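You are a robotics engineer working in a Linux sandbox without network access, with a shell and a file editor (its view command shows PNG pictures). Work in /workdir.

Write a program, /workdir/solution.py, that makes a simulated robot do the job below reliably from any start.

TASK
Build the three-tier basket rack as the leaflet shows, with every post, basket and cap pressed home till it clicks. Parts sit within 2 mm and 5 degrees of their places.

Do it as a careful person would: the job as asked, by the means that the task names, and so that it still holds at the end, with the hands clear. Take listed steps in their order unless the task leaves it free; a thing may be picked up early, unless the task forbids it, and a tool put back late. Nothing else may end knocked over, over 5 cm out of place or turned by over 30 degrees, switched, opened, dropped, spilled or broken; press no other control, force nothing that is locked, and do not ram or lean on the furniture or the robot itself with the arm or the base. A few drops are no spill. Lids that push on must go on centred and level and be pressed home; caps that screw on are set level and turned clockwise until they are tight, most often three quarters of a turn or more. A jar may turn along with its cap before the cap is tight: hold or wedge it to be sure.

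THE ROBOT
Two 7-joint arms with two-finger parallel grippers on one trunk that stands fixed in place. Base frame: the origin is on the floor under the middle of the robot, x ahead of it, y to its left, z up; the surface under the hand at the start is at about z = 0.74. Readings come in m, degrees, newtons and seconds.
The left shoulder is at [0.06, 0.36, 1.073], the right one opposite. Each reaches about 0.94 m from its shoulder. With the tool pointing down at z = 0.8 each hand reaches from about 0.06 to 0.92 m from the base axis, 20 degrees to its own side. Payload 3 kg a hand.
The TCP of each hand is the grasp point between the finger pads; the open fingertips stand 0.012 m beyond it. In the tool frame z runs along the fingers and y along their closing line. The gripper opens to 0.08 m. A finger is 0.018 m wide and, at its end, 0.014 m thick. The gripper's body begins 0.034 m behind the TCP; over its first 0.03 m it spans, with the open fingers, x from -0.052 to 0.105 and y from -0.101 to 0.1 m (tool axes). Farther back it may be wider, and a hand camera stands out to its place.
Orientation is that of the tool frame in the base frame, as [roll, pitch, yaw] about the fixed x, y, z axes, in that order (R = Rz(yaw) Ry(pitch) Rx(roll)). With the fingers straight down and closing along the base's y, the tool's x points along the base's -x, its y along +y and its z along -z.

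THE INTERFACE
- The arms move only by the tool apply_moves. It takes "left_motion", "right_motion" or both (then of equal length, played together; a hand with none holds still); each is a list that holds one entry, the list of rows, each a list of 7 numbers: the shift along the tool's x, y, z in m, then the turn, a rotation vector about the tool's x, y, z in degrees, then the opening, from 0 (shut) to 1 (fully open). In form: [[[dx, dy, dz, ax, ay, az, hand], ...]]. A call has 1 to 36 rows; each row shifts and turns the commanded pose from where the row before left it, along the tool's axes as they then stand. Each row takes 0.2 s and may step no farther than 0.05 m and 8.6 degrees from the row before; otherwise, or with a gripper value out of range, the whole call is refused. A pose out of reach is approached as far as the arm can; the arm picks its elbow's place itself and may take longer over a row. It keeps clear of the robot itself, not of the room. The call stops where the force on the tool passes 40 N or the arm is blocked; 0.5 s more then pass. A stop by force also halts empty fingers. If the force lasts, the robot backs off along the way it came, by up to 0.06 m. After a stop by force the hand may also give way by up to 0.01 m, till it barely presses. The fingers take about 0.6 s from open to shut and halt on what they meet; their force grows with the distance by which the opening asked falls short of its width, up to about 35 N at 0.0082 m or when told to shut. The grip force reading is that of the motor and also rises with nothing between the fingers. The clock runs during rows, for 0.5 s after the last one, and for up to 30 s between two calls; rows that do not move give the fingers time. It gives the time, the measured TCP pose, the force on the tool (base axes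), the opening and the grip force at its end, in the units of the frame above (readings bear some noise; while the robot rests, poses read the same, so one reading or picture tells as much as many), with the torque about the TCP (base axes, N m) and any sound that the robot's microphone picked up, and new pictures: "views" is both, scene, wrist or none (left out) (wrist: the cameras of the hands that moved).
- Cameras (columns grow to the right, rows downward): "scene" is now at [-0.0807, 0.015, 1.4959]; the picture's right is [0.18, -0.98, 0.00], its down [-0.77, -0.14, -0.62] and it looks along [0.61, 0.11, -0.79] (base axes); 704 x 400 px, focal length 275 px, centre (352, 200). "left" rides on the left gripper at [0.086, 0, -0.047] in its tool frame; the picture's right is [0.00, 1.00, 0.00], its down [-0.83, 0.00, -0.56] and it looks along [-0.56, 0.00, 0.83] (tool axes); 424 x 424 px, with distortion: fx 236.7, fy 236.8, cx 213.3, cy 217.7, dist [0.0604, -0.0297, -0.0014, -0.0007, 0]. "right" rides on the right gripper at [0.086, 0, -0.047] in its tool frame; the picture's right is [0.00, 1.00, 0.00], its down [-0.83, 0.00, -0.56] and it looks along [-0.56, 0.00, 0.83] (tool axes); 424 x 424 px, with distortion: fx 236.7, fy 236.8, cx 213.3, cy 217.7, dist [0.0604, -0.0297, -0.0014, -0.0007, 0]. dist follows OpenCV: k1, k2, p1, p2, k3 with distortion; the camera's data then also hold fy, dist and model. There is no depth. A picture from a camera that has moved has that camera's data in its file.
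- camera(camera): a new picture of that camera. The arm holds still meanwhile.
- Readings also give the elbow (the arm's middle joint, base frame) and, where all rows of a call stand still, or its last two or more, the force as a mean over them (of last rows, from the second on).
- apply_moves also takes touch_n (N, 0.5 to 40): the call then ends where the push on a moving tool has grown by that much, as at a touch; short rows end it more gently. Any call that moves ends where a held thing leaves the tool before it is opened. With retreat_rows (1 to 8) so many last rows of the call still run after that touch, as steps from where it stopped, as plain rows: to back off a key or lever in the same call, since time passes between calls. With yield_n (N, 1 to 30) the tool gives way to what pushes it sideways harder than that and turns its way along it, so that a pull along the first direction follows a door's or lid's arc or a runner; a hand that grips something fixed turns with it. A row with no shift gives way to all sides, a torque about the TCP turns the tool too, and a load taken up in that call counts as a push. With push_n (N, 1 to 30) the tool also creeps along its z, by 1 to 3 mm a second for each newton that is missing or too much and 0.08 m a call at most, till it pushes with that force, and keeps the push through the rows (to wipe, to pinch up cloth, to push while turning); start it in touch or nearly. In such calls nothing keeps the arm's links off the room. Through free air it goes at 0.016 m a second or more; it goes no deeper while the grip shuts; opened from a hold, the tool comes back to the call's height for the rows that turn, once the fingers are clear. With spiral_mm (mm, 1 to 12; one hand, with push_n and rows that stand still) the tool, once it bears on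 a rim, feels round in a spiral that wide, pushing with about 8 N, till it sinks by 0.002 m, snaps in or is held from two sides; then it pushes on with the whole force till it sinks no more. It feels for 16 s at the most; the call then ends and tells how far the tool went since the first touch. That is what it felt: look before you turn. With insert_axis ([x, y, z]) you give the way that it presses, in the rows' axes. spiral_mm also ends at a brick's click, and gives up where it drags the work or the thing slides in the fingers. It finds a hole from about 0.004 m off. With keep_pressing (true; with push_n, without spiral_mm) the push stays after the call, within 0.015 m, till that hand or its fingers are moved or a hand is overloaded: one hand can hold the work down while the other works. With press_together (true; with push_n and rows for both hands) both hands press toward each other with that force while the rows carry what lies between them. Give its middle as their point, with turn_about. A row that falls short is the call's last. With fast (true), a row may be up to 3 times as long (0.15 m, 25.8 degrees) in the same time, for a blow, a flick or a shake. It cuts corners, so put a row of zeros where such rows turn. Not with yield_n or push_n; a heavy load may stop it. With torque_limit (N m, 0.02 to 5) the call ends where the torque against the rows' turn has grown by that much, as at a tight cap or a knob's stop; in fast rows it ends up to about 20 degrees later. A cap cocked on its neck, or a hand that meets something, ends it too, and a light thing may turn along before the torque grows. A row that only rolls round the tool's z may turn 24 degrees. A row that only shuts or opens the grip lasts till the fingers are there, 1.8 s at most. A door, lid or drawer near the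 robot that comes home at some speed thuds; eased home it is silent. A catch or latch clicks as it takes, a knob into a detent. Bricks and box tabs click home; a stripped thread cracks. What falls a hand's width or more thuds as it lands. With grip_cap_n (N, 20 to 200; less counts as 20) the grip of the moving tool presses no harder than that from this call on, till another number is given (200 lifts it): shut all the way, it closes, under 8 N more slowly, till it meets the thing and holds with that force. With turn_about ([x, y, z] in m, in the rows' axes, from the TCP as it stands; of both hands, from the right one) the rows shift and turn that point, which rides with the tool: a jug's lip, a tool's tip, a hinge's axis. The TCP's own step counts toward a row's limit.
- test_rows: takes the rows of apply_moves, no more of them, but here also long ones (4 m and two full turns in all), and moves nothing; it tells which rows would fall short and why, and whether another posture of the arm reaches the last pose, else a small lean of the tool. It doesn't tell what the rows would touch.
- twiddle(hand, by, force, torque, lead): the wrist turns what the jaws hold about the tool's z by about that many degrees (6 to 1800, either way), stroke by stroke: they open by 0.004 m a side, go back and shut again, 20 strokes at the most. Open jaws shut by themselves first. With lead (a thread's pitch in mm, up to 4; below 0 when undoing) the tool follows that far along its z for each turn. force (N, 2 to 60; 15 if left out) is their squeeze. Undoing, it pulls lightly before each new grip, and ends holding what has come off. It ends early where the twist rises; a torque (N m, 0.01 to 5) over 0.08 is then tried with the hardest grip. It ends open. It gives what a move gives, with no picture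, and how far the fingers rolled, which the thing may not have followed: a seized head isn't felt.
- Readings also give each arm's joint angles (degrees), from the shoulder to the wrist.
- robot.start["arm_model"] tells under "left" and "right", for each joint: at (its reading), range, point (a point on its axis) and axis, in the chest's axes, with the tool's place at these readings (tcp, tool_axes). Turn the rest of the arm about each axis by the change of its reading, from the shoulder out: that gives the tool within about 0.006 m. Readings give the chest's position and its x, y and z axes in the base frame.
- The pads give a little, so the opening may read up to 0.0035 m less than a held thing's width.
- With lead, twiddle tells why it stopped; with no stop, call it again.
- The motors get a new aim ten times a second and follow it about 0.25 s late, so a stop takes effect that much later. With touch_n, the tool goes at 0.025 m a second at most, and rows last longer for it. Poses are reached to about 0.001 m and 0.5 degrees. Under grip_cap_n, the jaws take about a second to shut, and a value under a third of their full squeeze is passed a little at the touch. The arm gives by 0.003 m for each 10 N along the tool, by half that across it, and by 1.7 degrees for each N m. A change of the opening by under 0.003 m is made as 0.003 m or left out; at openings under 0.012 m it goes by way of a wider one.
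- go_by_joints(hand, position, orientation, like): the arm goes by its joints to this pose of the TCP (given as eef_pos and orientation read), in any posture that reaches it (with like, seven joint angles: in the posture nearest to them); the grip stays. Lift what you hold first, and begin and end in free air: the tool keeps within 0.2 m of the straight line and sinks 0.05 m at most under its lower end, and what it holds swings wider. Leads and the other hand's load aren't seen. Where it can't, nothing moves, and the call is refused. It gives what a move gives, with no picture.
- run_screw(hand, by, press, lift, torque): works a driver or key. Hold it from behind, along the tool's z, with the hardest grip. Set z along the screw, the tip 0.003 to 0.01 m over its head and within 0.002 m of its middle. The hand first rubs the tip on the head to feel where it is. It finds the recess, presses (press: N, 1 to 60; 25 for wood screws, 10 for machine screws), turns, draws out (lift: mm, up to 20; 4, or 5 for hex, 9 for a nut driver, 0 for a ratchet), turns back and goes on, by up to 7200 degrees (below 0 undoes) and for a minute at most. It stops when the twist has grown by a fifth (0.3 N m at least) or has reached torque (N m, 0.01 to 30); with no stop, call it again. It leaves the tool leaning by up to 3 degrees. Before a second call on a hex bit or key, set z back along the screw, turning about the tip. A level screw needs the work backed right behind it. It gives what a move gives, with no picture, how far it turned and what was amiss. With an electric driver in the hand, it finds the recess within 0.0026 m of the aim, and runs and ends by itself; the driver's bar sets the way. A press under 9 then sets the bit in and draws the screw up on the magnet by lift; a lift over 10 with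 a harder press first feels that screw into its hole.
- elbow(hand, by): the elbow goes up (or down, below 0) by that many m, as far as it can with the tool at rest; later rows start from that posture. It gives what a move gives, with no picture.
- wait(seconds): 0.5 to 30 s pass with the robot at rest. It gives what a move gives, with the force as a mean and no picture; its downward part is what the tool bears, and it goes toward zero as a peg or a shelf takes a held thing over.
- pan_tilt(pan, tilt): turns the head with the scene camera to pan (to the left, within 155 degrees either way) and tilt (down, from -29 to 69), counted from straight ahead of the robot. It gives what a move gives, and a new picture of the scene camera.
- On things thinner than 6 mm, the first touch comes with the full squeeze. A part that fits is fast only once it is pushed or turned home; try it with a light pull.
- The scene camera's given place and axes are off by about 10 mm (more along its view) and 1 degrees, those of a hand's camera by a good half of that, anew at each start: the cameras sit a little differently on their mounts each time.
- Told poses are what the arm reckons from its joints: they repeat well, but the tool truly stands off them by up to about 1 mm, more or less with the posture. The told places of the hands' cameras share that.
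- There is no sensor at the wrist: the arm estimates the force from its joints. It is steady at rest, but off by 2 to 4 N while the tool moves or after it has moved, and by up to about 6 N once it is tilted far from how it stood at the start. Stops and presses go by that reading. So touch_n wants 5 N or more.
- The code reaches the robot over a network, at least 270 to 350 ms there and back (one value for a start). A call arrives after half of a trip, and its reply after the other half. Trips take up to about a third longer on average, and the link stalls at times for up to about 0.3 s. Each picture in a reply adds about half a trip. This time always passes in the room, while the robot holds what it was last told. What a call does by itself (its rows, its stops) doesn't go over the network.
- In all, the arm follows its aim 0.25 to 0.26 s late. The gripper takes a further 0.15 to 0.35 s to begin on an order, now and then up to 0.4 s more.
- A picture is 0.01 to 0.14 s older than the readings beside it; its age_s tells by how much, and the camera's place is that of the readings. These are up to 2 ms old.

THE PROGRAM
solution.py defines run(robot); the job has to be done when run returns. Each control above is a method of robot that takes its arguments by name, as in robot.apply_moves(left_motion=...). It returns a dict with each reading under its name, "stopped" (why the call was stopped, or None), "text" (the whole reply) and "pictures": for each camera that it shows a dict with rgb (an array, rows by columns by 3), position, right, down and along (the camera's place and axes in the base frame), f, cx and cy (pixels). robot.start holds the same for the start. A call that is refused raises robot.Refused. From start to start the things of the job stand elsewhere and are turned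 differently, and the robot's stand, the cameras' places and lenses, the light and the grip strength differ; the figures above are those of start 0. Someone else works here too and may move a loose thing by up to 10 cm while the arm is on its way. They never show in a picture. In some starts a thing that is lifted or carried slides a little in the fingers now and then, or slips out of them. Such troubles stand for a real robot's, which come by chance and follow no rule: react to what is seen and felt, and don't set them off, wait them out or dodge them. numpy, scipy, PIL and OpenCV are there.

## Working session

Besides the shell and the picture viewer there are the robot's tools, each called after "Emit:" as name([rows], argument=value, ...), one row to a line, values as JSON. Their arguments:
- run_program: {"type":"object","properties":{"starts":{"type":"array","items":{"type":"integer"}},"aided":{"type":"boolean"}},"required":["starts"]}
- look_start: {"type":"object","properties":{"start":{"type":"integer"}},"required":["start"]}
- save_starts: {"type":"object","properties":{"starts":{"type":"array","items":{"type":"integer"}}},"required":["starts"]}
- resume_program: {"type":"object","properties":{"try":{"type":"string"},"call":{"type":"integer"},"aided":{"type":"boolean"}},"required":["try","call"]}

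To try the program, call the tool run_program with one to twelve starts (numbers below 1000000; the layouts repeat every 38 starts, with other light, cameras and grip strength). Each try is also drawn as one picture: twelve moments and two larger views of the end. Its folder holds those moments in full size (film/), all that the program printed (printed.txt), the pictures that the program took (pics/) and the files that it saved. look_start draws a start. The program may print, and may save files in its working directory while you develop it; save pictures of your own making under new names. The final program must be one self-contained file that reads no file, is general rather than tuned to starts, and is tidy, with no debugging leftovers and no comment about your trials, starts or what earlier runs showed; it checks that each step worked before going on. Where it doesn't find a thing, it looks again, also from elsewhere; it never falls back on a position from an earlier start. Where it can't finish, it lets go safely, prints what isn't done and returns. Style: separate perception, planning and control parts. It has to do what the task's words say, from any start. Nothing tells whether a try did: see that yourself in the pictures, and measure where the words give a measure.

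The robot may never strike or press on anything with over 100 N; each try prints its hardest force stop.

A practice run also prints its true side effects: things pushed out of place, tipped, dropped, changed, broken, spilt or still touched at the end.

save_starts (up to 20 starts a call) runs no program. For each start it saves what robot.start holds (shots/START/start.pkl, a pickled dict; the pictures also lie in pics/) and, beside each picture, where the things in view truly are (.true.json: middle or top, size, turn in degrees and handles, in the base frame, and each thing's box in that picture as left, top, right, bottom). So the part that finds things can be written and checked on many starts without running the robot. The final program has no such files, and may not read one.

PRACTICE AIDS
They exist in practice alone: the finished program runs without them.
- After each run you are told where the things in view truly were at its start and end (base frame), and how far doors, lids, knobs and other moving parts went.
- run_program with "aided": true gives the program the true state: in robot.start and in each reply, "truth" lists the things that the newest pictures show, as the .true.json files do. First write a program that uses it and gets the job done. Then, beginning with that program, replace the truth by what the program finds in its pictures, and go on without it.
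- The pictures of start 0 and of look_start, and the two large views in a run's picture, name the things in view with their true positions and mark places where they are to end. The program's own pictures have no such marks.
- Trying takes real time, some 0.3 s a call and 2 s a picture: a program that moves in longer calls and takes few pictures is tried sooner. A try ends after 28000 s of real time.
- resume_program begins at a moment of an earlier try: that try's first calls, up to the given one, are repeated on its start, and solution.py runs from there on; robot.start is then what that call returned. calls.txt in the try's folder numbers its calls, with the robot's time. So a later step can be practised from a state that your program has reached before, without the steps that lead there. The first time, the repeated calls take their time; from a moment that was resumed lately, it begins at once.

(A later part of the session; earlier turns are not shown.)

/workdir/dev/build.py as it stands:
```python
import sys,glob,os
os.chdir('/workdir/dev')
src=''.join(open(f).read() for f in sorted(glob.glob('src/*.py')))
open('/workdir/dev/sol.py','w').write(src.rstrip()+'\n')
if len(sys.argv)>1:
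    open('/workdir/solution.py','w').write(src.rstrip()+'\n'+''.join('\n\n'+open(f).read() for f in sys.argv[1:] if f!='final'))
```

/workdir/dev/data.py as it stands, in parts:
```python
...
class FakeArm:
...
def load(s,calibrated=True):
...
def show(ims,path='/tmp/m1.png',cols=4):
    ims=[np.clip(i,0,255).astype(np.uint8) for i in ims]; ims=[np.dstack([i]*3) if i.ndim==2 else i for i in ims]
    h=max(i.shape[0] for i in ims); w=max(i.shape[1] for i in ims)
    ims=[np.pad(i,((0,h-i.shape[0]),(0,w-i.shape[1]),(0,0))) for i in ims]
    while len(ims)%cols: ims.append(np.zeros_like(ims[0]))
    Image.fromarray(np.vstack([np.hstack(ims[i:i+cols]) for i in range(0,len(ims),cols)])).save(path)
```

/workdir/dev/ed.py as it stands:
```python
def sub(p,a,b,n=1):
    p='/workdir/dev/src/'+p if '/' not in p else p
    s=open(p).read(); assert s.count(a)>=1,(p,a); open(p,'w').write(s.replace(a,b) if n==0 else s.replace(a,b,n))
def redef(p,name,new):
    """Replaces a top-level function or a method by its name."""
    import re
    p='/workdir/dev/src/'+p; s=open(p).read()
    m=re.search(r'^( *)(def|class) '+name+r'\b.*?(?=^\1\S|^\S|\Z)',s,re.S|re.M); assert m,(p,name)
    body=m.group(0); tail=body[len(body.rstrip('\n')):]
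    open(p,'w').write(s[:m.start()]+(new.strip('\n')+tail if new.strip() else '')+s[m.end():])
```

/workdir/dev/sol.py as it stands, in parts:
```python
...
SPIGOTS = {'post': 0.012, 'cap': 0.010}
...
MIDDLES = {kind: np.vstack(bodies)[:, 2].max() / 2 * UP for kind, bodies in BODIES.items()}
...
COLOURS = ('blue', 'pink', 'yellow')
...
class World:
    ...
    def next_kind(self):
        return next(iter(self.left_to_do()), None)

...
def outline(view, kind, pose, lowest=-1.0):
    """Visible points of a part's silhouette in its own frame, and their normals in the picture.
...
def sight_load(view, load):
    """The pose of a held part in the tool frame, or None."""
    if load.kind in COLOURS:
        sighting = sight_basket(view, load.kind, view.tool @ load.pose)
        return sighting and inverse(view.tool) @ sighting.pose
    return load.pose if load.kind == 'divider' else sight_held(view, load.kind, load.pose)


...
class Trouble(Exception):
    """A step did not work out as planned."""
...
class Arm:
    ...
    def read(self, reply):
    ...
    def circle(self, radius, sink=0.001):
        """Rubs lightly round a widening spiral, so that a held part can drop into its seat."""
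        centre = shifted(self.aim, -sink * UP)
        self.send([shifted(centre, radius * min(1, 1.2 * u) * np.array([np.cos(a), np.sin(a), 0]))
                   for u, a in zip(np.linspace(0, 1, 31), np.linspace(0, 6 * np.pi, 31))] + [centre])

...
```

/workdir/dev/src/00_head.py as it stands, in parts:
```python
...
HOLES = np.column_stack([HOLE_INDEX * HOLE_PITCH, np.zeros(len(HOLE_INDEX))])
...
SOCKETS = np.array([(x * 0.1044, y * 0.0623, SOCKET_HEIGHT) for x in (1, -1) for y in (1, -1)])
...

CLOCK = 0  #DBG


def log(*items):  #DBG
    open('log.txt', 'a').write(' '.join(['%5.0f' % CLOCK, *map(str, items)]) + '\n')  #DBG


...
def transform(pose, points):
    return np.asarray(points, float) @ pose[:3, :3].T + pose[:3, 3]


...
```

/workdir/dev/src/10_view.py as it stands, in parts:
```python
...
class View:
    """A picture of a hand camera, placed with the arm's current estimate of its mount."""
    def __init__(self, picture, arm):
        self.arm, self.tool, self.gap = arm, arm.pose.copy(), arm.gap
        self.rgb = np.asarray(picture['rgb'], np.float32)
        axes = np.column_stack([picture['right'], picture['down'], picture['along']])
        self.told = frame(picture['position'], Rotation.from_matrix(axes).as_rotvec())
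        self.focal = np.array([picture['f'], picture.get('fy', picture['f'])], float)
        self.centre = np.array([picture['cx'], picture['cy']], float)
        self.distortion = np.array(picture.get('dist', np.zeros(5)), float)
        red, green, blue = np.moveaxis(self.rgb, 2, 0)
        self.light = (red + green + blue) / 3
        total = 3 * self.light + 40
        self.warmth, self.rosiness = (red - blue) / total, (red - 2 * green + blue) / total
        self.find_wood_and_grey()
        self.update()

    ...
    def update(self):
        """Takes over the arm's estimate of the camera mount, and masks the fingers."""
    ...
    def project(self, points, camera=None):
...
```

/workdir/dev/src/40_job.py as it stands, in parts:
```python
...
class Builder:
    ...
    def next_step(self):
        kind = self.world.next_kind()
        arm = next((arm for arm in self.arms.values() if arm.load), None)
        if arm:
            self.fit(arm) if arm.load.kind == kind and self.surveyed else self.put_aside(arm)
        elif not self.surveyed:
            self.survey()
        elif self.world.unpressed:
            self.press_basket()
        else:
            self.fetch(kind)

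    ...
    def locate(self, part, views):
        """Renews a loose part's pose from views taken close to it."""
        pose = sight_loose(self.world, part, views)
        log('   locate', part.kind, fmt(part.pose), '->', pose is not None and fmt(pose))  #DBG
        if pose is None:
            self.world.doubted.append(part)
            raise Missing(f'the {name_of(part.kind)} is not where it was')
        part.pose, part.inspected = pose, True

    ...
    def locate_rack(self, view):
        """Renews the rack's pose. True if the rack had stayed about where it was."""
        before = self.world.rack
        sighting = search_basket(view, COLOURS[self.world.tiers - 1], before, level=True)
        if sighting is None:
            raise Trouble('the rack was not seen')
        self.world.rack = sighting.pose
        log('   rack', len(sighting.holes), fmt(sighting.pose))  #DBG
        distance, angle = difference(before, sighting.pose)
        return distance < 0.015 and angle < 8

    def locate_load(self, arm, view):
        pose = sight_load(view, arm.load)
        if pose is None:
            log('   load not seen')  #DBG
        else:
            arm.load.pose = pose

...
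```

Emit:
run_program(starts=[1,0,11,23])

```text
start 1: the program crashed; ended at 84 s after 52 calls; force stops 0; side effects: none; picture: runs/019_start1/film.png
truly, at the start (base frame, m): footed blue basket middle [0.552, 0.014, 0.767], turned -162.0 degrees; white basket divider middle [0.432, 0.295, 0.774], turned -87.0 degrees; white basket divider middle [0.43, -0.301, 0.774], turned -89.0 degrees; pink basket middle [0.662, 0.264, 0.772], turned -165.0 degrees; yellow basket middle [0.661, -0.255, 0.772], turned -158.0 degrees; grey post middle [0.484, 0.388, 0.793], turned 93.0 degrees; grey post middle [0.488, 0.328, 0.793], turned 93.0 degrees; grey post middle [0.492, 0.269, 0.793], turned 93.0 degrees; grey post middle [0.495, 0.209, 0.793], turned 93.0 degrees; grey post middle [0.486, -0.211, 0.793], turned 91.0 degrees; grey post middle [0.487, -0.271, 0.793], turned 91.0 degrees; grey post middle [0.488, -0.331, 0.793], turned 91.0 degrees; grey post middle [0.489, -0.391, 0.793], turned 91.0 degrees; grey dome cap middle [0.573, 0.379, 0.761], turned 91.0 degrees; grey dome cap middle [0.6, 0.436, 0.761], turned 152.0 degrees; grey dome cap middle [0.47, -0.125, 0.752], turned -91.0 degrees
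truly, at the end (base frame, m): footed blue basket middle [0.552, 0.014, 0.767], turned -162.0 degrees; white basket divider middle [0.432, 0.295, 0.774], turned -87.0 degrees; white basket divider middle [0.43, -0.301, 0.774], turned -89.0 degrees; pink basket middle [0.662, 0.264, 0.772], turned -165.0 degrees; yellow basket middle [0.661, -0.255, 0.772], turned -158.0 degrees; grey post middle [0.484, 0.388, 0.793], turned 93.0 degrees; grey post middle [0.488, 0.328, 0.793], turned 93.0 degrees; grey post middle [0.492, 0.269, 0.793], turned 93.0 degrees; grey post middle [0.495, 0.209, 0.793], turned 93.0 degrees; grey post middle [0.486, -0.211, 0.793], turned 91.0 degrees; grey post middle [0.487, -0.271, 0.793], turned 91.0 degrees; grey post middle [0.488, -0.331, 0.793], turned 91.0 degrees; grey post middle [0.489, -0.391, 0.793], turned 91.0 degrees; grey dome cap middle [0.573, 0.379, 0.761], turned 91.0 degrees; grey dome cap middle [0.6, 0.436, 0.761], turned 152.0 degrees; grey dome cap middle [0.47, -0.125, 0.752], turned -91.0 degrees
Traceback (most recent call last):
  File "solution.py", line 2012, in run
    builder.build()
    ~~~~~~~~~~~~~^^
  File "solution.py", line 1623, in build
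    self.next_step()
    ~~~~~~~~~~~~~~^^
  File "solution.py", line 1637, in next_step
    self.survey()
    ~~~~~~~~~~~^^
  File "solution.py", line 1693, in survey
    import pickle; pickle.dump((world, [(v.arm.name, v.arm.mount, v.rgb.astype(np.uint8), v.told, v.focal, v.centre, v.distortion, v.tool, v.gap) for v in views]), open(f'survey{self.surveys}.pkl', 'wb'))  #DBG
                   ~~~~~~~~~~~^^^^^^^^^^^^^^^^^^^^^^^^^^^^^^^^^^^^^^^^^^^^^^^^^^^^^^^^^^^^^^^^^^^^^^^^^^^^^^^^^^^^^^^^^^^^^^^^^^^^^^^^^^^^^^^^^^^^^^^^^^^^^^^^^^^^^^^^^^^^^^^^^^^^^^^^^^^^^^^^^^^^^^^^^^^^^^
_pickle.PicklingError: Can't pickle <class '<run_path>.World'>: import of module '<run_path>' failed

start 0: the program crashed; ended at 84 s after 52 calls; force stops 0; side effects: none; picture: runs/019_start0/film.png
truly, at the start (base frame, m): footed blue basket middle [0.523, 0.118, 0.767], turned 6.0 degrees; white basket divider middle [0.436, 0.405, 0.774], turned -90.0 degrees; white basket divider middle [0.447, -0.202, 0.774], turned -91.0 degrees; pink basket middle [0.614, 0.348, 0.772], turned 96.0 degrees; yellow basket middle [0.666, -0.257, 0.772], turned 142.0 degrees; grey post middle [0.494, 0.495, 0.793], turned 90.0 degrees; grey post middle [0.494, 0.435, 0.793], turned 90.0 degrees; grey post middle [0.494, 0.375, 0.793], turned 90.0 degrees; grey post middle [0.494, 0.315, 0.793], turned 90.0 degrees; grey post middle [0.507, -0.114, 0.793], turned 89.0 degrees; grey post middle [0.505, -0.174, 0.793], turned 89.0 degrees; grey post middle [0.504, -0.234, 0.793], turned 89.0 degrees; grey post middle [0.503, -0.294, 0.793], turned 89.0 degrees; grey dome cap middle [0.465, 0.575, 0.752], turned -82.0 degrees; grey dome cap middle [0.385, 0.494, 0.752], turned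 -176.0 degrees; grey dome cap middle [0.389, -0.022, 0.752], turned -16.0 degrees
truly, at the end (base frame, m): footed blue basket middle [0.523, 0.118, 0.767], turned 6.0 degrees; white basket divider middle [0.436, 0.405, 0.774], turned -90.0 degrees; white basket divider middle [0.447, -0.202, 0.774], turned -91.0 degrees; pink basket middle [0.614, 0.348, 0.772], turned 96.0 degrees; yellow basket middle [0.666, -0.257, 0.772], turned 142.0 degrees; grey post middle [0.494, 0.495, 0.793], turned 90.0 degrees; grey post middle [0.494, 0.435, 0.793], turned 90.0 degrees; grey post middle [0.494, 0.375, 0.793], turned 90.0 degrees; grey post middle [0.494, 0.315, 0.793], turned 90.0 degrees; grey post middle [0.507, -0.114, 0.793], turned 89.0 degrees; grey post middle [0.505, -0.174, 0.793], turned 89.0 degrees; grey post middle [0.504, -0.234, 0.793], turned 89.0 degrees; grey post middle [0.503, -0.294, 0.793], turned 89.0 degrees; grey dome cap middle [0.465, 0.575, 0.752], turned -82.0 degrees; grey dome cap middle [0.385, 0.494, 0.752], turned -176.0 degrees; grey dome cap middle [0.389, -0.022, 0.752], turned -16.0 degrees
Traceback (most recent call last):
  File "solution.py", line 2012, in run
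    builder.build()
    ~~~~~~~~~~~~~^^
  File "solution.py", line 1623, in build
    self.next_step()
    ~~~~~~~~~~~~~~^^
  File "solution.py", line 1637, in next_step
    self.survey()
    ~~~~~~~~~~~^^
  File "solution.py", line 1693, in survey
    import pickle; pickle.dump((world, [(v.arm.name, v.arm.mount, v.rgb.astype(np.uint8), v.told, v.focal, v.centre, v.distortion, v.tool, v.gap) for v in views]), open(f'survey{self.surveys}.pkl', 'wb'))  #DBG
                   ~~~~~~~~~~~^^^^^^^^^^^^^^^^^^^^^^^^^^^^^^^^^^^^^^^^^^^^^^^^^^^^^^^^^^^^^^^^^^^^^^^^^^^^^^^^^^^^^^^^^^^^^^^^^^^^^^^^^^^^^^^^^^^^^^^^^^^^^^^^^^^^^^^^^^^^^^^^^^^^^^^^^^^^^^^^^^^^^^^^^^^^^^
_pickle.PicklingError: Can't pickle <class '<run_path>.World'>: import of module '<run_path>' failed

start 11: the program crashed; ended at 83 s after 52 calls; force stops 0; side effects: none; picture: runs/019_start11/film.png
truly, at the start (base frame, m): footed blue basket middle [0.473, -0.006, 0.767], turned -170.0 degrees; white basket divider middle [0.4, 0.289, 0.774], turned -92.0 degrees; white basket divider middle [0.382, -0.305, 0.774], turned -90.0 degrees; pink basket middle [0.616, 0.302, 0.772], turned 140.0 degrees; yellow basket middle [0.635, -0.345, 0.772], turned 130.0 degrees; grey post middle [0.461, 0.377, 0.793], turned 88.0 degrees; grey post middle [0.459, 0.317, 0.793], turned 88.0 degrees; grey post middle [0.457, 0.257, 0.793], turned 88.0 degrees; grey post middle [0.455, 0.197, 0.793], turned 88.0 degrees; grey post middle [0.44, -0.215, 0.793], turned 90.0 degrees; grey post middle [0.44, -0.275, 0.793], turned 90.0 degrees; grey post middle [0.44, -0.335, 0.793], turned 90.0 degrees; grey post middle [0.44, -0.395, 0.793], turned 90.0 degrees; grey dome cap middle [0.403,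 0.394, 0.761], turned 88.0 degrees; grey dome cap middle [0.306, 0.252, 0.751], turned -76.0 degrees; grey dome cap middle [0.433, -0.116, 0.751], turned -146.0 degrees
truly, at the end (base frame, m): footed blue basket middle [0.473, -0.006, 0.767], turned -170.0 degrees; white basket divider middle [0.4, 0.289, 0.774], turned -92.0 degrees; white basket divider middle [0.382, -0.305, 0.774], turned -90.0 degrees; pink basket middle [0.616, 0.302, 0.772], turned 140.0 degrees; yellow basket middle [0.635, -0.345, 0.772], turned 130.0 degrees; grey post middle [0.461, 0.377, 0.793], turned 88.0 degrees; grey post middle [0.459, 0.317, 0.793], turned 88.0 degrees; grey post middle [0.457, 0.257, 0.793], turned 88.0 degrees; grey post middle [0.455, 0.197, 0.793], turned 88.0 degrees; grey post middle [0.44, -0.215, 0.793], turned 90.0 degrees; grey post middle [0.44, -0.275, 0.793], turned 90.0 degrees; grey post middle [0.44, -0.335, 0.793], turned 90.0 degrees; grey post middle [0.44, -0.395, 0.793], turned 90.0 degrees; grey dome cap middle [0.403, 0.394, 0.761], turned 88.0 degrees; grey dome cap middle [0.306, 0.252, 0.751], turned -76.0 degrees; grey dome cap middle [0.433, -0.116, 0.751], turned -146.0 degrees
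Traceback (most recent call last):
  File "solution.py", line 2012, in run
    builder.build()
    ~~~~~~~~~~~~~^^
  File "solution.py", line 1623, in build
    self.next_step()
    ~~~~~~~~~~~~~~^^
  File "solution.py", line 1637, in next_step
    self.survey()
    ~~~~~~~~~~~^^
  File "solution.py", line 1693, in survey
    import pickle; pickle.dump((world, [(v.arm.name, v.arm.mount, v.rgb.astype(np.uint8), v.told, v.focal, v.centre, v.distortion, v.tool, v.gap) for v in views]), open(f'survey{self.surveys}.pkl', 'wb'))  #DBG
                   ~~~~~~~~~~~^^^^^^^^^^^^^^^^^^^^^^^^^^^^^^^^^^^^^^^^^^^^^^^^^^^^^^^^^^^^^^^^^^^^^^^^^^^^^^^^^^^^^^^^^^^^^^^^^^^^^^^^^^^^^^^^^^^^^^^^^^^^^^^^^^^^^^^^^^^^^^^^^^^^^^^^^^^^^^^^^^^^^^^^^^^^^^
_pickle.PicklingError: Can't pickle <class '<run_path>.World'>: import of module '<run_path>' failed

start 23: the program crashed; ended at 84 s after 52 calls; force stops 0; side effects: none; picture: runs/019_start23/film.png
truly, at the start (base frame, m): footed blue basket middle [0.705, 0.075, 0.767], turned -13.0 degrees; white basket divider middle [0.655, 0.347, 0.774], turned -87.0 degrees; white basket divider middle [0.63, -0.262, 0.774], turned -91.0 degrees; pink basket middle [0.855, 0.332, 0.772], turned 92.0 degrees; yellow basket middle [0.89, -0.23, 0.772], turned 2.0 degrees; grey post middle [0.708, 0.439, 0.793], turned 93.0 degrees; grey post middle [0.711, 0.38, 0.793], turned 93.0 degrees; grey post middle [0.715, 0.32, 0.793], turned 93.0 degrees; grey post middle [0.718, 0.26, 0.793], turned 93.0 degrees; grey post middle [0.689, -0.173, 0.793], turned 89.0 degrees; grey post middle [0.688, -0.233, 0.793], turned 89.0 degrees; grey post middle [0.687, -0.293, 0.793], turned 89.0 degrees; grey post middle [0.686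, -0.353, 0.793], turned 89.0 degrees; grey dome cap middle [0.589, 0.478, 0.752], turned 130.0 degrees; grey dome cap middle [0.587, 0.364, 0.752], turned 161.0 degrees; grey dome cap middle [0.666, -0.06, 0.752], turned 41.0 degrees
truly, at the end (base frame, m): footed blue basket middle [0.705, 0.075, 0.767], turned -13.0 degrees; white basket divider middle [0.655, 0.347, 0.774], turned -87.0 degrees; white basket divider middle [0.63, -0.262, 0.774], turned -91.0 degrees; pink basket middle [0.855, 0.332, 0.772], turned 92.0 degrees; yellow basket middle [0.89, -0.23, 0.772], turned 2.0 degrees; grey post middle [0.708, 0.439, 0.793], turned 93.0 degrees; grey post middle [0.711, 0.38, 0.793], turned 93.0 degrees; grey post middle [0.715, 0.32, 0.793], turned 93.0 degrees; grey post middle [0.718, 0.26, 0.793], turned 93.0 degrees; grey post middle [0.689, -0.173, 0.793], turned 89.0 degrees; grey post middle [0.688, -0.233, 0.793], turned 89.0 degrees; grey post middle [0.687, -0.293, 0.793], turned 89.0 degrees; grey post middle [0.686, -0.353, 0.793], turned 89.0 degrees; grey dome cap middle [0.589, 0.478, 0.752], turned 130.0 degrees; grey dome cap middle [0.587, 0.364, 0.752], turned 161.0 degrees; grey dome cap middle [0.666, -0.06, 0.752], turned 41.0 degrees
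Traceback (most recent call last):
  File "solution.py", line 2012, in run
    builder.build()
    ~~~~~~~~~~~~~^^
  File "solution.py", line 1623, in build
    self.next_step()
    ~~~~~~~~~~~~~~^^
  File "solution.py", line 1637, in next_step
    self.survey()
    ~~~~~~~~~~~^^
  File "solution.py", line 1693, in survey
    import pickle; pickle.dump((world, [(v.arm.name, v.arm.mount, v.rgb.astype(np.uint8), v.told, v.focal, v.centre, v.distortion, v.tool, v.gap) for v in views]), open(f'survey{self.surveys}.pkl', 'wb'))  #DBG
                   ~~~~~~~~~~~^^^^^^^^^^^^^^^^^^^^^^^^^^^^^^^^^^^^^^^^^^^^^^^^^^^^^^^^^^^^^^^^^^^^^^^^^^^^^^^^^^^^^^^^^^^^^^^^^^^^^^^^^^^^^^^^^^^^^^^^^^^^^^^^^^^^^^^^^^^^^^^^^^^^^^^^^^^^^^^^^^^^^^^^^^^^^^
_pickle.PicklingError: Can't pickle <class '<run_path>.World'>: import of module '<run_path>' failed
```

```bash
cd /workdir/dev; cat ../runs/019_start{1,23}/log.txt | cut -c1-220; python3 - <<'EOF'
from ed import *
s=open('src/40_job.py').read()
import re
s=re.sub(r"        import pickle; pickle.dump\(\(world.*\n","        dump('survey', views, world=plain(world))  #DBG\n",s)
s=s.replace("        log('   locate', part.kind","        dump('locate', views, part=plain(part), result=pose)  #DBG\n        log('   locate', part.kind")
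s=s.replace("        if sighting is None:\n            raise Trouble('the rack was not","        dump('rack', [view], before=before, tiers=self.world.tiers, result=sighting and sighting.pose)  #DBG\n        if sighting is None:\n            raise Trouble('the rack was not")
s=s.replace("        pose = sight_load(view, arm.load)\n","        pose = sight_load(view, arm.load)\n        dump('load', [view], part=plain(arm.load), result=pose)  #DBG\n")
s=s.replace("        kind = self.world.next_kind()\n        arm = next(","        dump('state', [], world=plain(self.world), surveyed=self.surveyed, arms={n: (a.mount, plain(a.load), a.held_gap, a.aim, a.opening) for n, a in self.arms.items()})  #DBG\n        kind = self.world.next_kind()\n        arm = next(")
open('src/40_job.py','w').write(s)
sub('00_head.py','CLOCK = 0  #DBG\n','''CLOCK = 0  #DBG
import pickle; PICTURES = itertools.count()  #DBG
def plain(x): return [plain(i) for i in x] if isinstance(x, list) else (type(x).__name__, {k: plain(v) for k, v in vars(x).items()}) if hasattr(x, '__dataclass_fields__') else x  #DBG
def dump(tag, views, **data): pickle.dump((CLOCK, tag, [(v.number, v.arm.name, v.arm.mount, v.tool, v.gap) for v in views if v], data), open('events.pkl', 'ab'))  #DBG
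''')
sub('10_view.py',"        self.rgb = np.asarray","        self.number = next(PICTURES)  #DBG\n        self.rgb = np.asarray")
EOF
cat >> data.py <<'EOF'
def unplain(x):
    if isinstance(x,list): return [unplain(i) for i in x]
    if isinstance(x,tuple) and len(x)==2 and x[0] in('World','Part'): return {'World':World,'Part':Part}[x[0]](**{k:unplain(v) for k,v in x[1].items()})
    return x
class Event:
    def __init__(s,run,files,clock,tag,views,data):
        s.run,s.files,s.clock,s.tag,s.raw=run,files,clock,tag,views; s.__dict__.update({k:unplain(v) for k,v in data.items()})
    @property
    def views(s):
        out=[]
        for n,name,mount,tool,gap in s.raw:
            a=FakeArm(name); a.mount=mount; a.pose=tool; a.gap=gap; f=s.files[n]
            d=json.load(open(f[:-4]+'.json')); d['rgb']=np.array(Image.open(f).convert('RGB')); v=View(d,a); v.file=f; out.append(v)
        return out
def events(run,tag=None):
    d='/workdir/runs/'+run; files=sorted(f for f in glob.glob(d+'/pics/*.png') if 'scene' not in f); f=open(d+'/events.pkl','rb'); out=[]
    while True:
        try: e=pickle.load(f)
        except EOFError: return out
        if tag in(None,e[1]): out.append(Event(run,files,*e))
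def overlay(v,kind,pose,scale=2,crop=None,colour=(255,0,0)):
    im=cv2.resize(v.rgb.astype(np.uint8),None,fx=scale,fy=scale,interpolation=cv2.INTER_CUBIC)
    if pose is not None:
        pts=np.vstack([HOLES,SOCKETS]) if kind in COLOURS else outline(v,kind,pose)[0]
        for p in v.project(transform(pose,pts)) if len(pts) else []: cv2.circle(im,tuple(np.round((p+.5)*scale-.5).astype(int)),1 if kind in COLOURS else 0,colour,-1)
        if crop:
            c=np.clip(np.round(v.project(transform(pose,MIDDLES.get(kind,np.zeros(3))))).astype(int),crop,424-crop); im=im[(c[1]-crop)*scale:(c[1]+crop)*scale,(c[0]-crop)*scale:(c[0]+crop)*scale]
    return im
EOF
./py -W ignore dry.py 1; python3 build.py final
```

```text
   45 calibrated left 6 0.27 [-0.0039  0.0033 -0.0037 -0.0031  0.0013  0.0004] (552.6 14.2 749.2 | 0.0 0.0 18.2)
   83 calibrated right 6 0.27 [ 0.0003 -0.0017  0.0031  0.0018 -0.0012 -0.0001] (551.6 16.4 750.6 | 0.0 0.0 18.3)
   83    posts [0.71, 0.64, 0.72, 0.61, 0.62, 0.69, 0.64, 0.6, 0.21, 0.18]
   83    small [0.81, 0.81, 0.78, 0.72, 0.54, 0.49, 0.49, 0.4]
   83 survey {'post': 8, 'cap': 4, 'divider': 2, 'blue': 1, 'pink': 1, 'yellow': 1} table 0.7399 edge 0.351
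   45 calibrated left 6 0.2 [-0.0044  0.0068  0.0061 -0.01   -0.0079  0.0038] (705.7 74.8 749.8 | 0.0 0.0 167.3)
   60    off 2.6 0.3 (596.8 -226.0 1119.8 | -180.0 -10.0 -180.0) [11.9, 5.0, 1.3, 102.9, 2.4, 81.7, 12.6]
   84 calibrated right 6 0.26 [ 0.0032  0.0012 -0.0042 -0.0018  0.0018 -0.0042] (705.3 76.4 750.0 | 0.0 0.0 167.1)
   84    posts [0.77, 0.77, 0.74, 0.77, 0.71, 0.68, 0.18, 0.59, 0.61, 0.05]
   84    small [0.8, 0.76, 0.76, 0.72, 0.65, 0.57, 0.56, 0.44, 0.21]
   84 survey {'post': 8, 'cap': 4, 'divider': 2, 'blue': 1, 'pink': 1, 'yellow': 1} table 0.7399 edge 0.552
1 left 0 sim 507 aside 0 ho 0  []
```

Emit:
run_program(starts=[1,0,11,23])

```text
start 1: the program crashed; ended at 347 s after 165 calls; force stops 0; side effects: rack middle is still touched; picture: runs/020_start1/film.png
truly, at the start (base frame, m): footed blue basket middle [0.552, 0.014, 0.767], turned -162.0 degrees; white basket divider middle [0.432, 0.295, 0.774], turned -87.0 degrees; white basket divider middle [0.43, -0.301, 0.774], turned -89.0 degrees; pink basket middle [0.662, 0.264, 0.772], turned -165.0 degrees; yellow basket middle [0.661, -0.255, 0.772], turned -158.0 degrees; grey post middle [0.484, 0.388, 0.793], turned 93.0 degrees; grey post middle [0.488, 0.328, 0.793], turned 93.0 degrees; grey post middle [0.492, 0.269, 0.793], turned 93.0 degrees; grey post middle [0.495, 0.209, 0.793], turned 93.0 degrees; grey post middle [0.486, -0.211, 0.793], turned 91.0 degrees; grey post middle [0.487, -0.271, 0.793], turned 91.0 degrees; grey post middle [0.488, -0.331, 0.793], turned 91.0 degrees; grey post middle [0.489, -0.391, 0.793], turned 91.0 degrees; grey dome cap middle [0.573, 0.379, 0.761], turned 91.0 degrees; grey dome cap middle [0.6, 0.436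, 0.761], turned 152.0 degrees; grey dome cap middle [0.47, -0.125, 0.752], turned -91.0 degrees
truly, at the end (base frame, m): footed blue basket middle [0.631, -0.002, 0.767], turned -91.0 degrees; white basket divider middle [0.432, 0.295, 0.774], turned -87.0 degrees; white basket divider middle [0.43, -0.301, 0.774], turned -89.0 degrees; pink basket middle [0.7, 0.001, 0.976], turned -90.0 degrees; yellow basket middle [0.661, -0.255, 0.772], turned -158.0 degrees; grey post middle [0.485, 0.389, 0.793], turned 93.0 degrees; grey post middle [0.488, 0.329, 0.793], turned 93.0 degrees; grey post middle [0.57, 0.103, 0.826], turned 103.0 degrees; grey post middle [0.694, 0.101, 0.826], turned 104.0 degrees; grey post middle [0.692, -0.107, 0.826], turned 156.0 degrees; grey post middle [0.487, -0.271, 0.793], turned 91.0 degrees; grey post middle [0.568, -0.105, 0.826], turned 155.0 degrees; grey post middle [0.489, -0.391, 0.793], turned 91.0 degrees; grey dome cap middle [0.573, 0.379, 0.761], turned 91.0 degrees; grey dome cap middle [0.6, 0.437, 0.761], turned 152.0 degrees; grey dome cap middle [0.734, -0.439, 0.752], turned -30.0 degrees
Trying again: the rack was not seen.
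Trying again: the rack was not seen.
Trying again: the rack was not seen.
Trying again: the rack was not seen.
Traceback (most recent call last):
  File "solution.py", line 2023, in run
    builder.finish()
    ~~~~~~~~~~~~~~^^
  File "solution.py", line 2011, in finish
    self.put_aside(arm)
    ~~~~~~~~~~~~~~^^^^^
  File "solution.py", line 1850, in put_aside
    tool = plan_setting_down(self.world, arm.name, arm.load)
  File "solution.py", line 1350, in plan_setting_down
    body = transform(tool @ load.pose, np.vstack(BODIES[load.kind]))
                                                 ~~~~~~^^^^^^^^^^^
KeyError: 'pink'

start 0: the program ran to its end; ended at 273 s after 133 calls; force stops 0; side effects: none; picture: runs/020_start0/film.png
truly, at the start (base frame, m): footed blue basket middle [0.523, 0.118, 0.767], turned 6.0 degrees; white basket divider middle [0.436, 0.405, 0.774], turned -90.0 degrees; white basket divider middle [0.447, -0.202, 0.774], turned -91.0 degrees; pink basket middle [0.614, 0.348, 0.772], turned 96.0 degrees; yellow basket middle [0.666, -0.257, 0.772], turned 142.0 degrees; grey post middle [0.494, 0.495, 0.793], turned 90.0 degrees; grey post middle [0.494, 0.435, 0.793], turned 90.0 degrees; grey post middle [0.494, 0.375, 0.793], turned 90.0 degrees; grey post middle [0.494, 0.315, 0.793], turned 90.0 degrees; grey post middle [0.507, -0.114, 0.793], turned 89.0 degrees; grey post middle [0.505, -0.174, 0.793], turned 89.0 degrees; grey post middle [0.504, -0.234, 0.793], turned 89.0 degrees; grey post middle [0.503, -0.294, 0.793], turned 89.0 degrees; grey dome cap middle [0.465, 0.575, 0.752], turned -82.0 degrees; grey dome cap middle [0.385, 0.494, 0.752], turned -176.0 degrees; grey dome cap middle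 [0.389, -0.022, 0.752], turned -16.0 degrees
truly, at the end (base frame, m): footed blue basket middle [0.638, 0.085, 0.767], turned -91.0 degrees; white basket divider middle [0.436, 0.405, 0.774], turned -90.0 degrees; white basket divider middle [0.447, -0.202, 0.774], turned -91.0 degrees; pink basket middle [0.614, 0.348, 0.772], turned 96.0 degrees; yellow basket middle [0.665, -0.257, 0.772], turned 142.0 degrees; grey post middle [0.494, 0.495, 0.793], turned 90.0 degrees; grey post middle [0.494, 0.435, 0.793], turned 90.0 degrees; grey post middle [0.577, 0.19, 0.826], turned 114.0 degrees; grey post middle [0.701, 0.189, 0.826], turned 40.0 degrees; grey post middle [0.698, -0.019, 0.826], turned 109.0 degrees; grey post middle [0.505, -0.174, 0.793], turned 89.0 degrees; grey post middle [0.504, -0.234, 0.793], turned 89.0 degrees; grey post middle [0.574, -0.018, 0.826], turned 154.0 degrees; grey dome cap middle [0.389, -0.022, 0.752], turned -16.0 degrees; grey dome cap middle [0.393, -0.186, 0.752], turned -84.0 degrees; pink basket board middle [0.549, 0.405, 0.751], turned -90.0 degrees
Trying again: the right arm met something on its way.
Trying again: the right arm met something on its way.
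Trying again: the right arm met something on its way.
Trying again: the right arm met something on its way.
Not done: pink, post, post, post, post, yellow, cap, cap, cap, cap, divider, divider.

start 11: the program crashed; ended at 334 s after 170 calls; force stops 0; side effects: rack middle is still touched; picture: runs/020_start11/film.png
truly, at the start (base frame, m): footed blue basket middle [0.473, -0.006, 0.767], turned -170.0 degrees; white basket divider middle [0.4, 0.289, 0.774], turned -92.0 degrees; white basket divider middle [0.382, -0.305, 0.774], turned -90.0 degrees; pink basket middle [0.616, 0.302, 0.772], turned 140.0 degrees; yellow basket middle [0.635, -0.345, 0.772], turned 130.0 degrees; grey post middle [0.461, 0.377, 0.793], turned 88.0 degrees; grey post middle [0.459, 0.317, 0.793], turned 88.0 degrees; grey post middle [0.457, 0.257, 0.793], turned 88.0 degrees; grey post middle [0.455, 0.197, 0.793], turned 88.0 degrees; grey post middle [0.44, -0.215, 0.793], turned 90.0 degrees; grey post middle [0.44, -0.275, 0.793], turned 90.0 degrees; grey post middle [0.44, -0.335, 0.793], turned 90.0 degrees; grey post middle [0.44, -0.395, 0.793], turned 90.0 degrees; grey dome cap middle [0.403, 0.394, 0.761], turned 88.0 degrees; grey dome cap middle [0.306, 0.252, 0.751], turned -76.0 degrees; grey dome cap middle [0.433, -0.116, 0.751], turned -146.0 degrees
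truly, at the end (base frame, m): footed blue basket middle [0.603, -0.004, 0.767], turned -90.0 degrees; white basket divider middle [0.4, 0.289, 0.774], turned -92.0 degrees; white basket divider middle [0.382, -0.305, 0.774], turned -90.0 degrees; pink basket middle [0.529, -0.006, 0.973], turned 90.0 degrees; yellow basket middle [0.635, -0.345, 0.772], turned 130.0 degrees; grey post middle [0.461, 0.377, 0.793], turned 88.0 degrees; grey post middle [0.459, 0.317, 0.793], turned 88.0 degrees; grey post middle [0.541, 0.1, 0.826], turned 38.0 degrees; grey post middle [0.665, 0.1, 0.826], turned 37.0 degrees; grey post middle [0.664, -0.108, 0.826], turned 154.0 degrees; grey post middle [0.54, -0.108, 0.826], turned 110.0 degrees; grey post middle [0.44, -0.335, 0.793], turned 90.0 degrees; grey post middle [0.44, -0.395, 0.793], turned 90.0 degrees; grey dome cap middle [0.403, 0.394, 0.761], turned 88.0 degrees; grey dome cap middle [0.306, 0.252, 0.751], turned -76.0 degrees; grey dome cap middle [0.433, -0.116, 0.751], turned -146.0 degrees
Trying again: the fingers missed the blue basket.
Trying again: the rack was not seen.
Trying again: the rack was not seen.
Trying again: the rack was not seen.
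Traceback (most recent call last):
  File "solution.py", line 2023, in run
    builder.finish()
    ~~~~~~~~~~~~~~^^
  File "solution.py", line 2011, in finish
    self.put_aside(arm)
    ~~~~~~~~~~~~~~^^^^^
  File "solution.py", line 1850, in put_aside
    tool = plan_setting_down(self.world, arm.name, arm.load)
  File "solution.py", line 1350, in plan_setting_down
    body = transform(tool @ load.pose, np.vstack(BODIES[load.kind]))
                                                 ~~~~~~^^^^^^^^^^^
KeyError: 'pink'

start 23: the program crashed; ended at 394 s after 190 calls; force stops 0; side effects: rack middle is still touched; picture: runs/020_start23/film.png
truly, at the start (base frame, m): footed blue basket middle [0.705, 0.075, 0.767], turned -13.0 degrees; white basket divider middle [0.655, 0.347, 0.774], turned -87.0 degrees; white basket divider middle [0.63, -0.262, 0.774], turned -91.0 degrees; pink basket middle [0.855, 0.332, 0.772], turned 92.0 degrees; yellow basket middle [0.89, -0.23, 0.772], turned 2.0 degrees; grey post middle [0.708, 0.439, 0.793], turned 93.0 degrees; grey post middle [0.711, 0.38, 0.793], turned 93.0 degrees; grey post middle [0.715, 0.32, 0.793], turned 93.0 degrees; grey post middle [0.718, 0.26, 0.793], turned 93.0 degrees; grey post middle [0.689, -0.173, 0.793], turned 89.0 degrees; grey post middle [0.688, -0.233, 0.793], turned 89.0 degrees; grey post middle [0.687, -0.293, 0.793], turned 89.0 degrees; grey post middle [0.686, -0.353, 0.793], turned 89.0 degrees; grey dome cap middle [0.589, 0.478, 0.752], turned 130.0 degrees; grey dome cap middle [0.587, 0.364, 0.752], turned 161.0 degrees; grey dome cap middle [0.666, -0.06, 0.752], turned 41.0 degrees
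truly, at the end (base frame, m): footed blue basket middle [0.655, 0.045, 0.767], turned -90.0 degrees; white basket divider middle [0.655, 0.347, 0.774], turned -87.0 degrees; white basket divider middle [0.63, -0.262, 0.774], turned -91.0 degrees; pink basket middle [0.731, 0.046, 0.974], turned 90.0 degrees; yellow basket middle [0.89, -0.23, 0.772], turned 2.0 degrees; grey post middle [0.708, 0.439, 0.793], turned 93.0 degrees; grey post middle [0.711, 0.38, 0.793], turned 93.0 degrees; grey post middle [0.593, 0.148, 0.826], turned 103.0 degrees; grey post middle [0.717, 0.149, 0.826], turned 118.0 degrees; grey post middle [0.718, -0.059, 0.826], turned 154.0 degrees; grey post middle [0.594, -0.06, 0.826], turned 79.0 degrees; grey post middle [0.687, -0.293, 0.793], turned 89.0 degrees; grey post middle [0.687, -0.353, 0.793], turned 89.0 degrees; grey dome cap middle [0.589, 0.478, 0.752], turned 130.0 degrees; grey dome cap middle [0.587, 0.364, 0.752], turned 161.0 degrees; grey dome cap middle [0.659, -0.468, 0.752], turned 87.0 degrees
Trying again: the fingers missed the pink basket.
Trying again: the rack was not seen.
Trying again: the rack was not seen.
Trying again: the rack was not seen.
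Traceback (most recent call last):
  File "solution.py", line 2023, in run
    builder.finish()
    ~~~~~~~~~~~~~~^^
  File "solution.py", line 2011, in finish
    self.put_aside(arm)
    ~~~~~~~~~~~~~~^^^^^
  File "solution.py", line 1850, in put_aside
    tool = plan_setting_down(self.world, arm.name, arm.load)
  File "solution.py", line 1350, in plan_setting_down
    body = transform(tool @ load.pose, np.vstack(BODIES[load.kind]))
                                                 ~~~~~~^^^^^^^^^^^
KeyError: 'pink'
```

```bash
cd /workdir/runs; sed -n '5,$p' 020_start1/log.txt | cut -c1-190 | head -96; grep -B3 -A1 "STOP" 020_start0/log.txt | cut -c1-330 | head -12; grep -B5 TROUBLE 020_start11/log.txt | head -7; grep -B5 TROUBLE 020_start23/log.txt | head -7
```

```text
   83 survey {'post': 8, 'cap': 4, 'divider': 2, 'blue': 1, 'pink': 1, 'yellow': 1} table 0.7399 edge 0.348
   83 site (633.0 -0.0 749.9 | 0.0 0.0 90.0) caps in the way 0
   83 pick blue (557.7 10.0 749.9 | 0.0 0.0 18.4)
   83    grasp left fit 0.0 [-162.    0.    0.] 0.193
   98    off 3.0 0.4 (360.0 -500.0 1119.9 | 180.0 0.0 180.0) [-43.4, -42.9, 14.8, 149.1, 10.9, 73.2, -35.6]
  104    locate blue (557.7 10.0 749.9 | 0.0 0.0 18.4) -> (553.5 13.3 749.4 | 0.7 -0.2 18.1)
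  111    grip blue 0.0144 [0.6, 2.0, 3.3]
  112 fit blue left
  120    down at (-0.3 0.4 0.3 | -0.0 0.0 -0.0)
  125    rack 101 (632.0 -0.3 748.4 | 0.0 0.0 90.1)
  125 pick post (497.0 208.0 748.9 | 0.0 0.0 0.0)
  125    grasp left fit 0.35 [-30.   0.   0.] 0.207
  131    locate post (497.0 208.0 748.9 | 0.0 0.0 0.0) -> (496.4 210.5 748.9 | 0.0 -0.2 -0.0)
  137    grip post 0.0162 [0.0, -2.4, 2.1]
  139 fit post left
  142    held 0.44 (-0.1 0.0 75.5 | 180.0 0.2 180.0) -> (-0.9 1.8 75.4 | 179.8 0.7 180.0)
  142    rack 87 (631.7 -0.6 751.1 | 0.0 0.0 90.0)
  148    poke (1.2 0.0 10.5 | -0.0 -0.2 -0.1) [1.1, -1.5, -0.5]
  158    poke (1.2 -0.3 -0.1 | -0.0 -0.2 -0.1) [-1.1, -0.8, 5.6]
  160    heard snap
  160    press 20 (2.3 -0.4 -1.2 | -0.2 -0.3 -0.1) 0.0162
  175    cap fits [(np.float32(1.73), 1, np.float64(0.7411)), (np.float32(1.44), 66, np.float64(0.7486)), (np.float32(1.16), 179, np.float64(0.765)), (np.float32(1.32), 66, np.float64(0.7479
  175    locate cap (468.0 -123.0 739.9 | 0.0 0.0 0.0) -> (471.0 -121.7 741.1 | -0.0 -0.5 0.0)
  175 pick cap (471.0 -121.7 741.1 | -0.0 -0.5 0.0)
  175    grasp right fit 0.69 [-30.   0.   0.] 0.135
  179    follow 0.95 (471.2 -122.1 741.2 | -0.0 -0.6 0.0)
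  179    locate cap (471.0 -121.7 741.1 | -0.0 -0.5 0.0) -> (471.2 -122.1 741.2 | -0.0 -0.6 0.0)
  186    grip cap 0.0205 [-0.9, -0.6, -1.4]
  188    held 0.87 (0.3 0.0 24.1 | 180.0 0.7 180.0) -> (-0.1 1.7 23.8 | -179.8 0.7 -180.0)
  188 put aside right (735.0 -435.0 739.9 | 0.2 0.0 30.0) [30.  1.  0.]
  193    off 2.5 0.5 (736.0 -436.3 775.7 | 180.0 -0.7 -150.0) [-147.6, -61.2, 132.5, 90.9, 53.0, 53.1, -64.0]
  197    down at (1.1 -0.7 -1.6 | 0.4 -0.0 0.2)
  200 pick post (487.0 -208.0 748.9 | 0.0 0.0 0.0)
  200    grasp right fit 0.44 [-45.   0.   0.] 0.121
  204    locate post (487.0 -208.0 748.9 | 0.0 0.0 0.0) -> (486.7 -209.1 748.9 | -0.4 0.3 -0.0)
  211    grip post 0.0162 [0.0, -1.4, -0.7]
  213 fit post right
  216    held 0.5 (-1.0 0.0 76.3 | 180.0 0.3 180.0) -> (-1.9 1.4 76.3 | -179.9 0.8 -180.0)
  216    rack 79 (628.4 1.2 750.9 | 0.0 0.0 90.1)
  223    poke (-0.3 -0.8 0.6 | -0.1 -0.1 -0.1) [0.7, -1.4, 0.9]
  226    heard snap
  226    press 20 (0.2 -0.2 -0.7 | 0.5 0.1 -0.2) 0.0162
  229 pick post (493.0 269.0 748.9 | 0.0 0.0 0.0)
  229    grasp left fit 0.51 [-30.   0.   0.] 0.187
  237    locate post (493.0 269.0 748.9 | 0.0 0.0 0.0) -> (493.3 270.1 748.9 | -0.3 -0.0 0.0)
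  243    grip post 0.0162 [-1.9, -2.3, -1.1]
  245 fit post left
  247    held 0.52 (1.0 0.0 76.8 | 180.0 -0.0 180.0) -> (0.7 1.9 76.7 | 179.6 0.4 180.0)
  247    rack 72 (630.4 -0.6 751.8 | 0.0 0.0 89.7)
  253    poke (-0.2 0.6 9.7 | 0.0 0.0 0.0) [-0.2, 0.3, 0.3]
  262    poke (0.4 0.2 9.6 | 0.0 0.0 0.0) [1.9, 1.4, -0.1]
  272    poke (1.4 -0.3 -0.9 | 0.0 -0.1 0.0) [1.5, -1.1, 2.1]
  274    heard snap
  274    press 20 (1.9 -0.3 -1.9 | -0.1 -0.4 0.0) 0.0162
  278 pick post (489.0 -328.0 748.9 | 0.0 0.0 0.0)
  278    grasp right fit 0.56 [-45.   0.   0.] 0.167
  284    locate post (489.0 -328.0 748.9 | 0.0 0.0 0.0) -> (488.7 -329.1 748.9 | -0.2 0.2 -0.0)
  291    grip post 0.0162 [0.6, -0.6, -0.2]
  292 fit post right
  296    held 0.84 (-0.6 0.0 76.3 | 180.0 0.2 180.0) -> (-1.4 0.5 76.3 | 179.5 0.7 180.0)
  296    rack 61 (628.0 0.9 751.7 | 0.0 0.0 90.2)
  304    poke (-0.3 1.0 -0.2 | 0.0 -0.1 -0.1) [-0.3, -2.0, -0.2]
  306    heard snap
  306    press 20 (0.8 0.4 -1.6 | 0.0 -0.4 -0.1) 0.0162
  309 pick pink (665.5 264.1 749.9 | 0.0 0.0 15.4)
  309    grasp left fit 0.0 [-165.    0.    0.] 0.1
  319    locate pink (665.5 264.1 749.9 | 0.0 0.0 15.4) -> (665.3 263.8 751.4 | 1.4 -0.6 14.9)
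  325    grip pink 0.014 [-0.6, -0.7, 2.5]
  327 fit pink left
  331    held (-2.1 69.9 47.2 | -178.5 -0.1 -0.2)
  331 TROUBLE
  334 fit pink left
  336    held (-2.2 69.0 47.2 | -178.3 -0.1 -0.1)
  336 TROUBLE
  338 fit pink left
  340    held (-1.8 69.1 47.5 | -178.2 -0.1 -0.1)
  340 TROUBLE
  342 fit pink left
  344    held (-1.9 68.8 47.9 | -178.0 -0.1 -0.2)
  344 TROUBLE
  256    press 20 (1.7 1.4 -0.6 | 0.1 -0.4 0.4) 0.0162
  259 pick pink (615.2 350.7 750.0 | 0.0 0.0 95.5)
  259    grasp left fit 0.0 [-85.   0.   0.] 0.165
  263    STOP stopped in row 12 (right hand): the arm was blocked; the commanded pose is now the measured one (439.7 -324.4 1043.5 | 179.7 0.0 -172.3) 0.0342
  263    TEXT ['the right forearm leant on something, up to 45 N', 'hardest press of base, trunk or arm so far: 38 N', 'stops so far: 1']
--
  265    TEXT ['hardest press of base, trunk or arm so far: 38 N', 'stops so far: 1']
  265 pick pink (615.2 350.7 750.0 | 0.0 0.0 95.5)
  265    grasp left fit 0.0 [-85.   0.   0.] 0.165
  267    STOP stopped in row 3 (right hand): the arm was blocked; the commanded pose is now the measured one (428.4 -351.0 1102.2 | -179.9 0.0 -173.3) 0.0342
  267    TEXT ['the right forearm leant on something, up to 72 N', 'hardest press of base, trunk or arm so far: 38 N', 'stops so far: 2']
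  267 TROUBLE
   82 pick blue (473.5 -8.7 750.4 | 0.0 0.0 8.6)
   82    grasp left fit 0.0 [9. 0. 0.] 0.179
   96    off 2.6 0.3 (360.0 -500.0 1120.4 | 180.0 0.0 180.0) [-45.3, -44.0, 16.6, 148.9, 11.6, 74.1, -36.3]
  101    locate blue (473.5 -8.7 750.4 | 0.0 0.0 8.6) -> (472.0 -6.4 750.5 | 0.0 -0.4 9.2)
  107    grip blue 0.0 [-0.5, -1.0, 1.2]
  109 TROUBLE
--
  310 pick pink (855.6 331.6 750.1 | 0.0 0.0 92.4)
  310    grasp left fit 0.32 [-88.   0.   0.] 0.061
  313    off 3.2 0.0 (360.0 -500.0 1120.1 | -180.0 0.0 -180.0) [-19.1, -41.9, -4.7, 148.8, -3.2, 73.0, -21.6]
  317    locate pink (855.6 331.6 750.1 | 0.0 0.0 92.4) -> (855.9 331.3 751.4 | -0.1 -0.3 92.2)
  322    touched at (-0.3 0.6 -9.6 | -0.0 -0.1 -0.1)
  323 TROUBLE
--
```

```bash
cd /workdir/dev; grep -A12 TROUBLE ../runs/020_start11/log.txt | grep -E "pick|locate" | head -3; grep -A12 TROUBLE ../runs/020_start23/log.txt | grep -E "pick|locate|grip|touch" | head -4; cat > /tmp/d.py <<'EOF'
from data import *
ims=[]
for r in ('020_start1','020_start11','020_start23'):
    e=[e for e in events(r,'rack') if e.result is None][0]; ims.append(overlay(e.views[0],'blue',e.before,1))
E=events('020_start1','load')
for e in [e for e in E if e.part.kind in SPIGOTS][:5]:
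    v=e.views[0]; ims.append(overlay(v,e.part.kind,v.tool@e.result,3)[0:424,424:848] if e.part.kind=='cap' else overlay(v,e.part.kind,v.tool@e.result,2)[60:484,212:636])
show(ims,cols=4)
EOF
./py /tmp/d.py; tail -5 ../runs/020_start0/calls.txt | cut -c1-200
```

```text
  142 pick blue (419.3 35.6 750.4 | 0.0 0.0 4.7)
  149    locate blue (419.3 35.6 750.4 | 0.0 0.0 4.7) -> (416.4 36.5 751.5 | 0.0 0.5 5.2)
  172 pick post (454.0 196.0 749.4 | 0.0 0.0 0.0)
  357 pick pink (828.1 340.9 750.1 | 0.0 0.0 94.1)
  369    locate pink (828.1 340.9 750.1 | 0.0 0.0 94.1) -> (827.1 340.7 751.5 | -0.2 -0.3 93.7)
  376    grip pink 0.014 [-1.8, 0.5, 1.2]
129 264.9 s apply_moves
130 267.0 s apply_moves
131 268.5 s apply_moves
132 271.0 s apply_moves
133 272.6 s apply_moves
```

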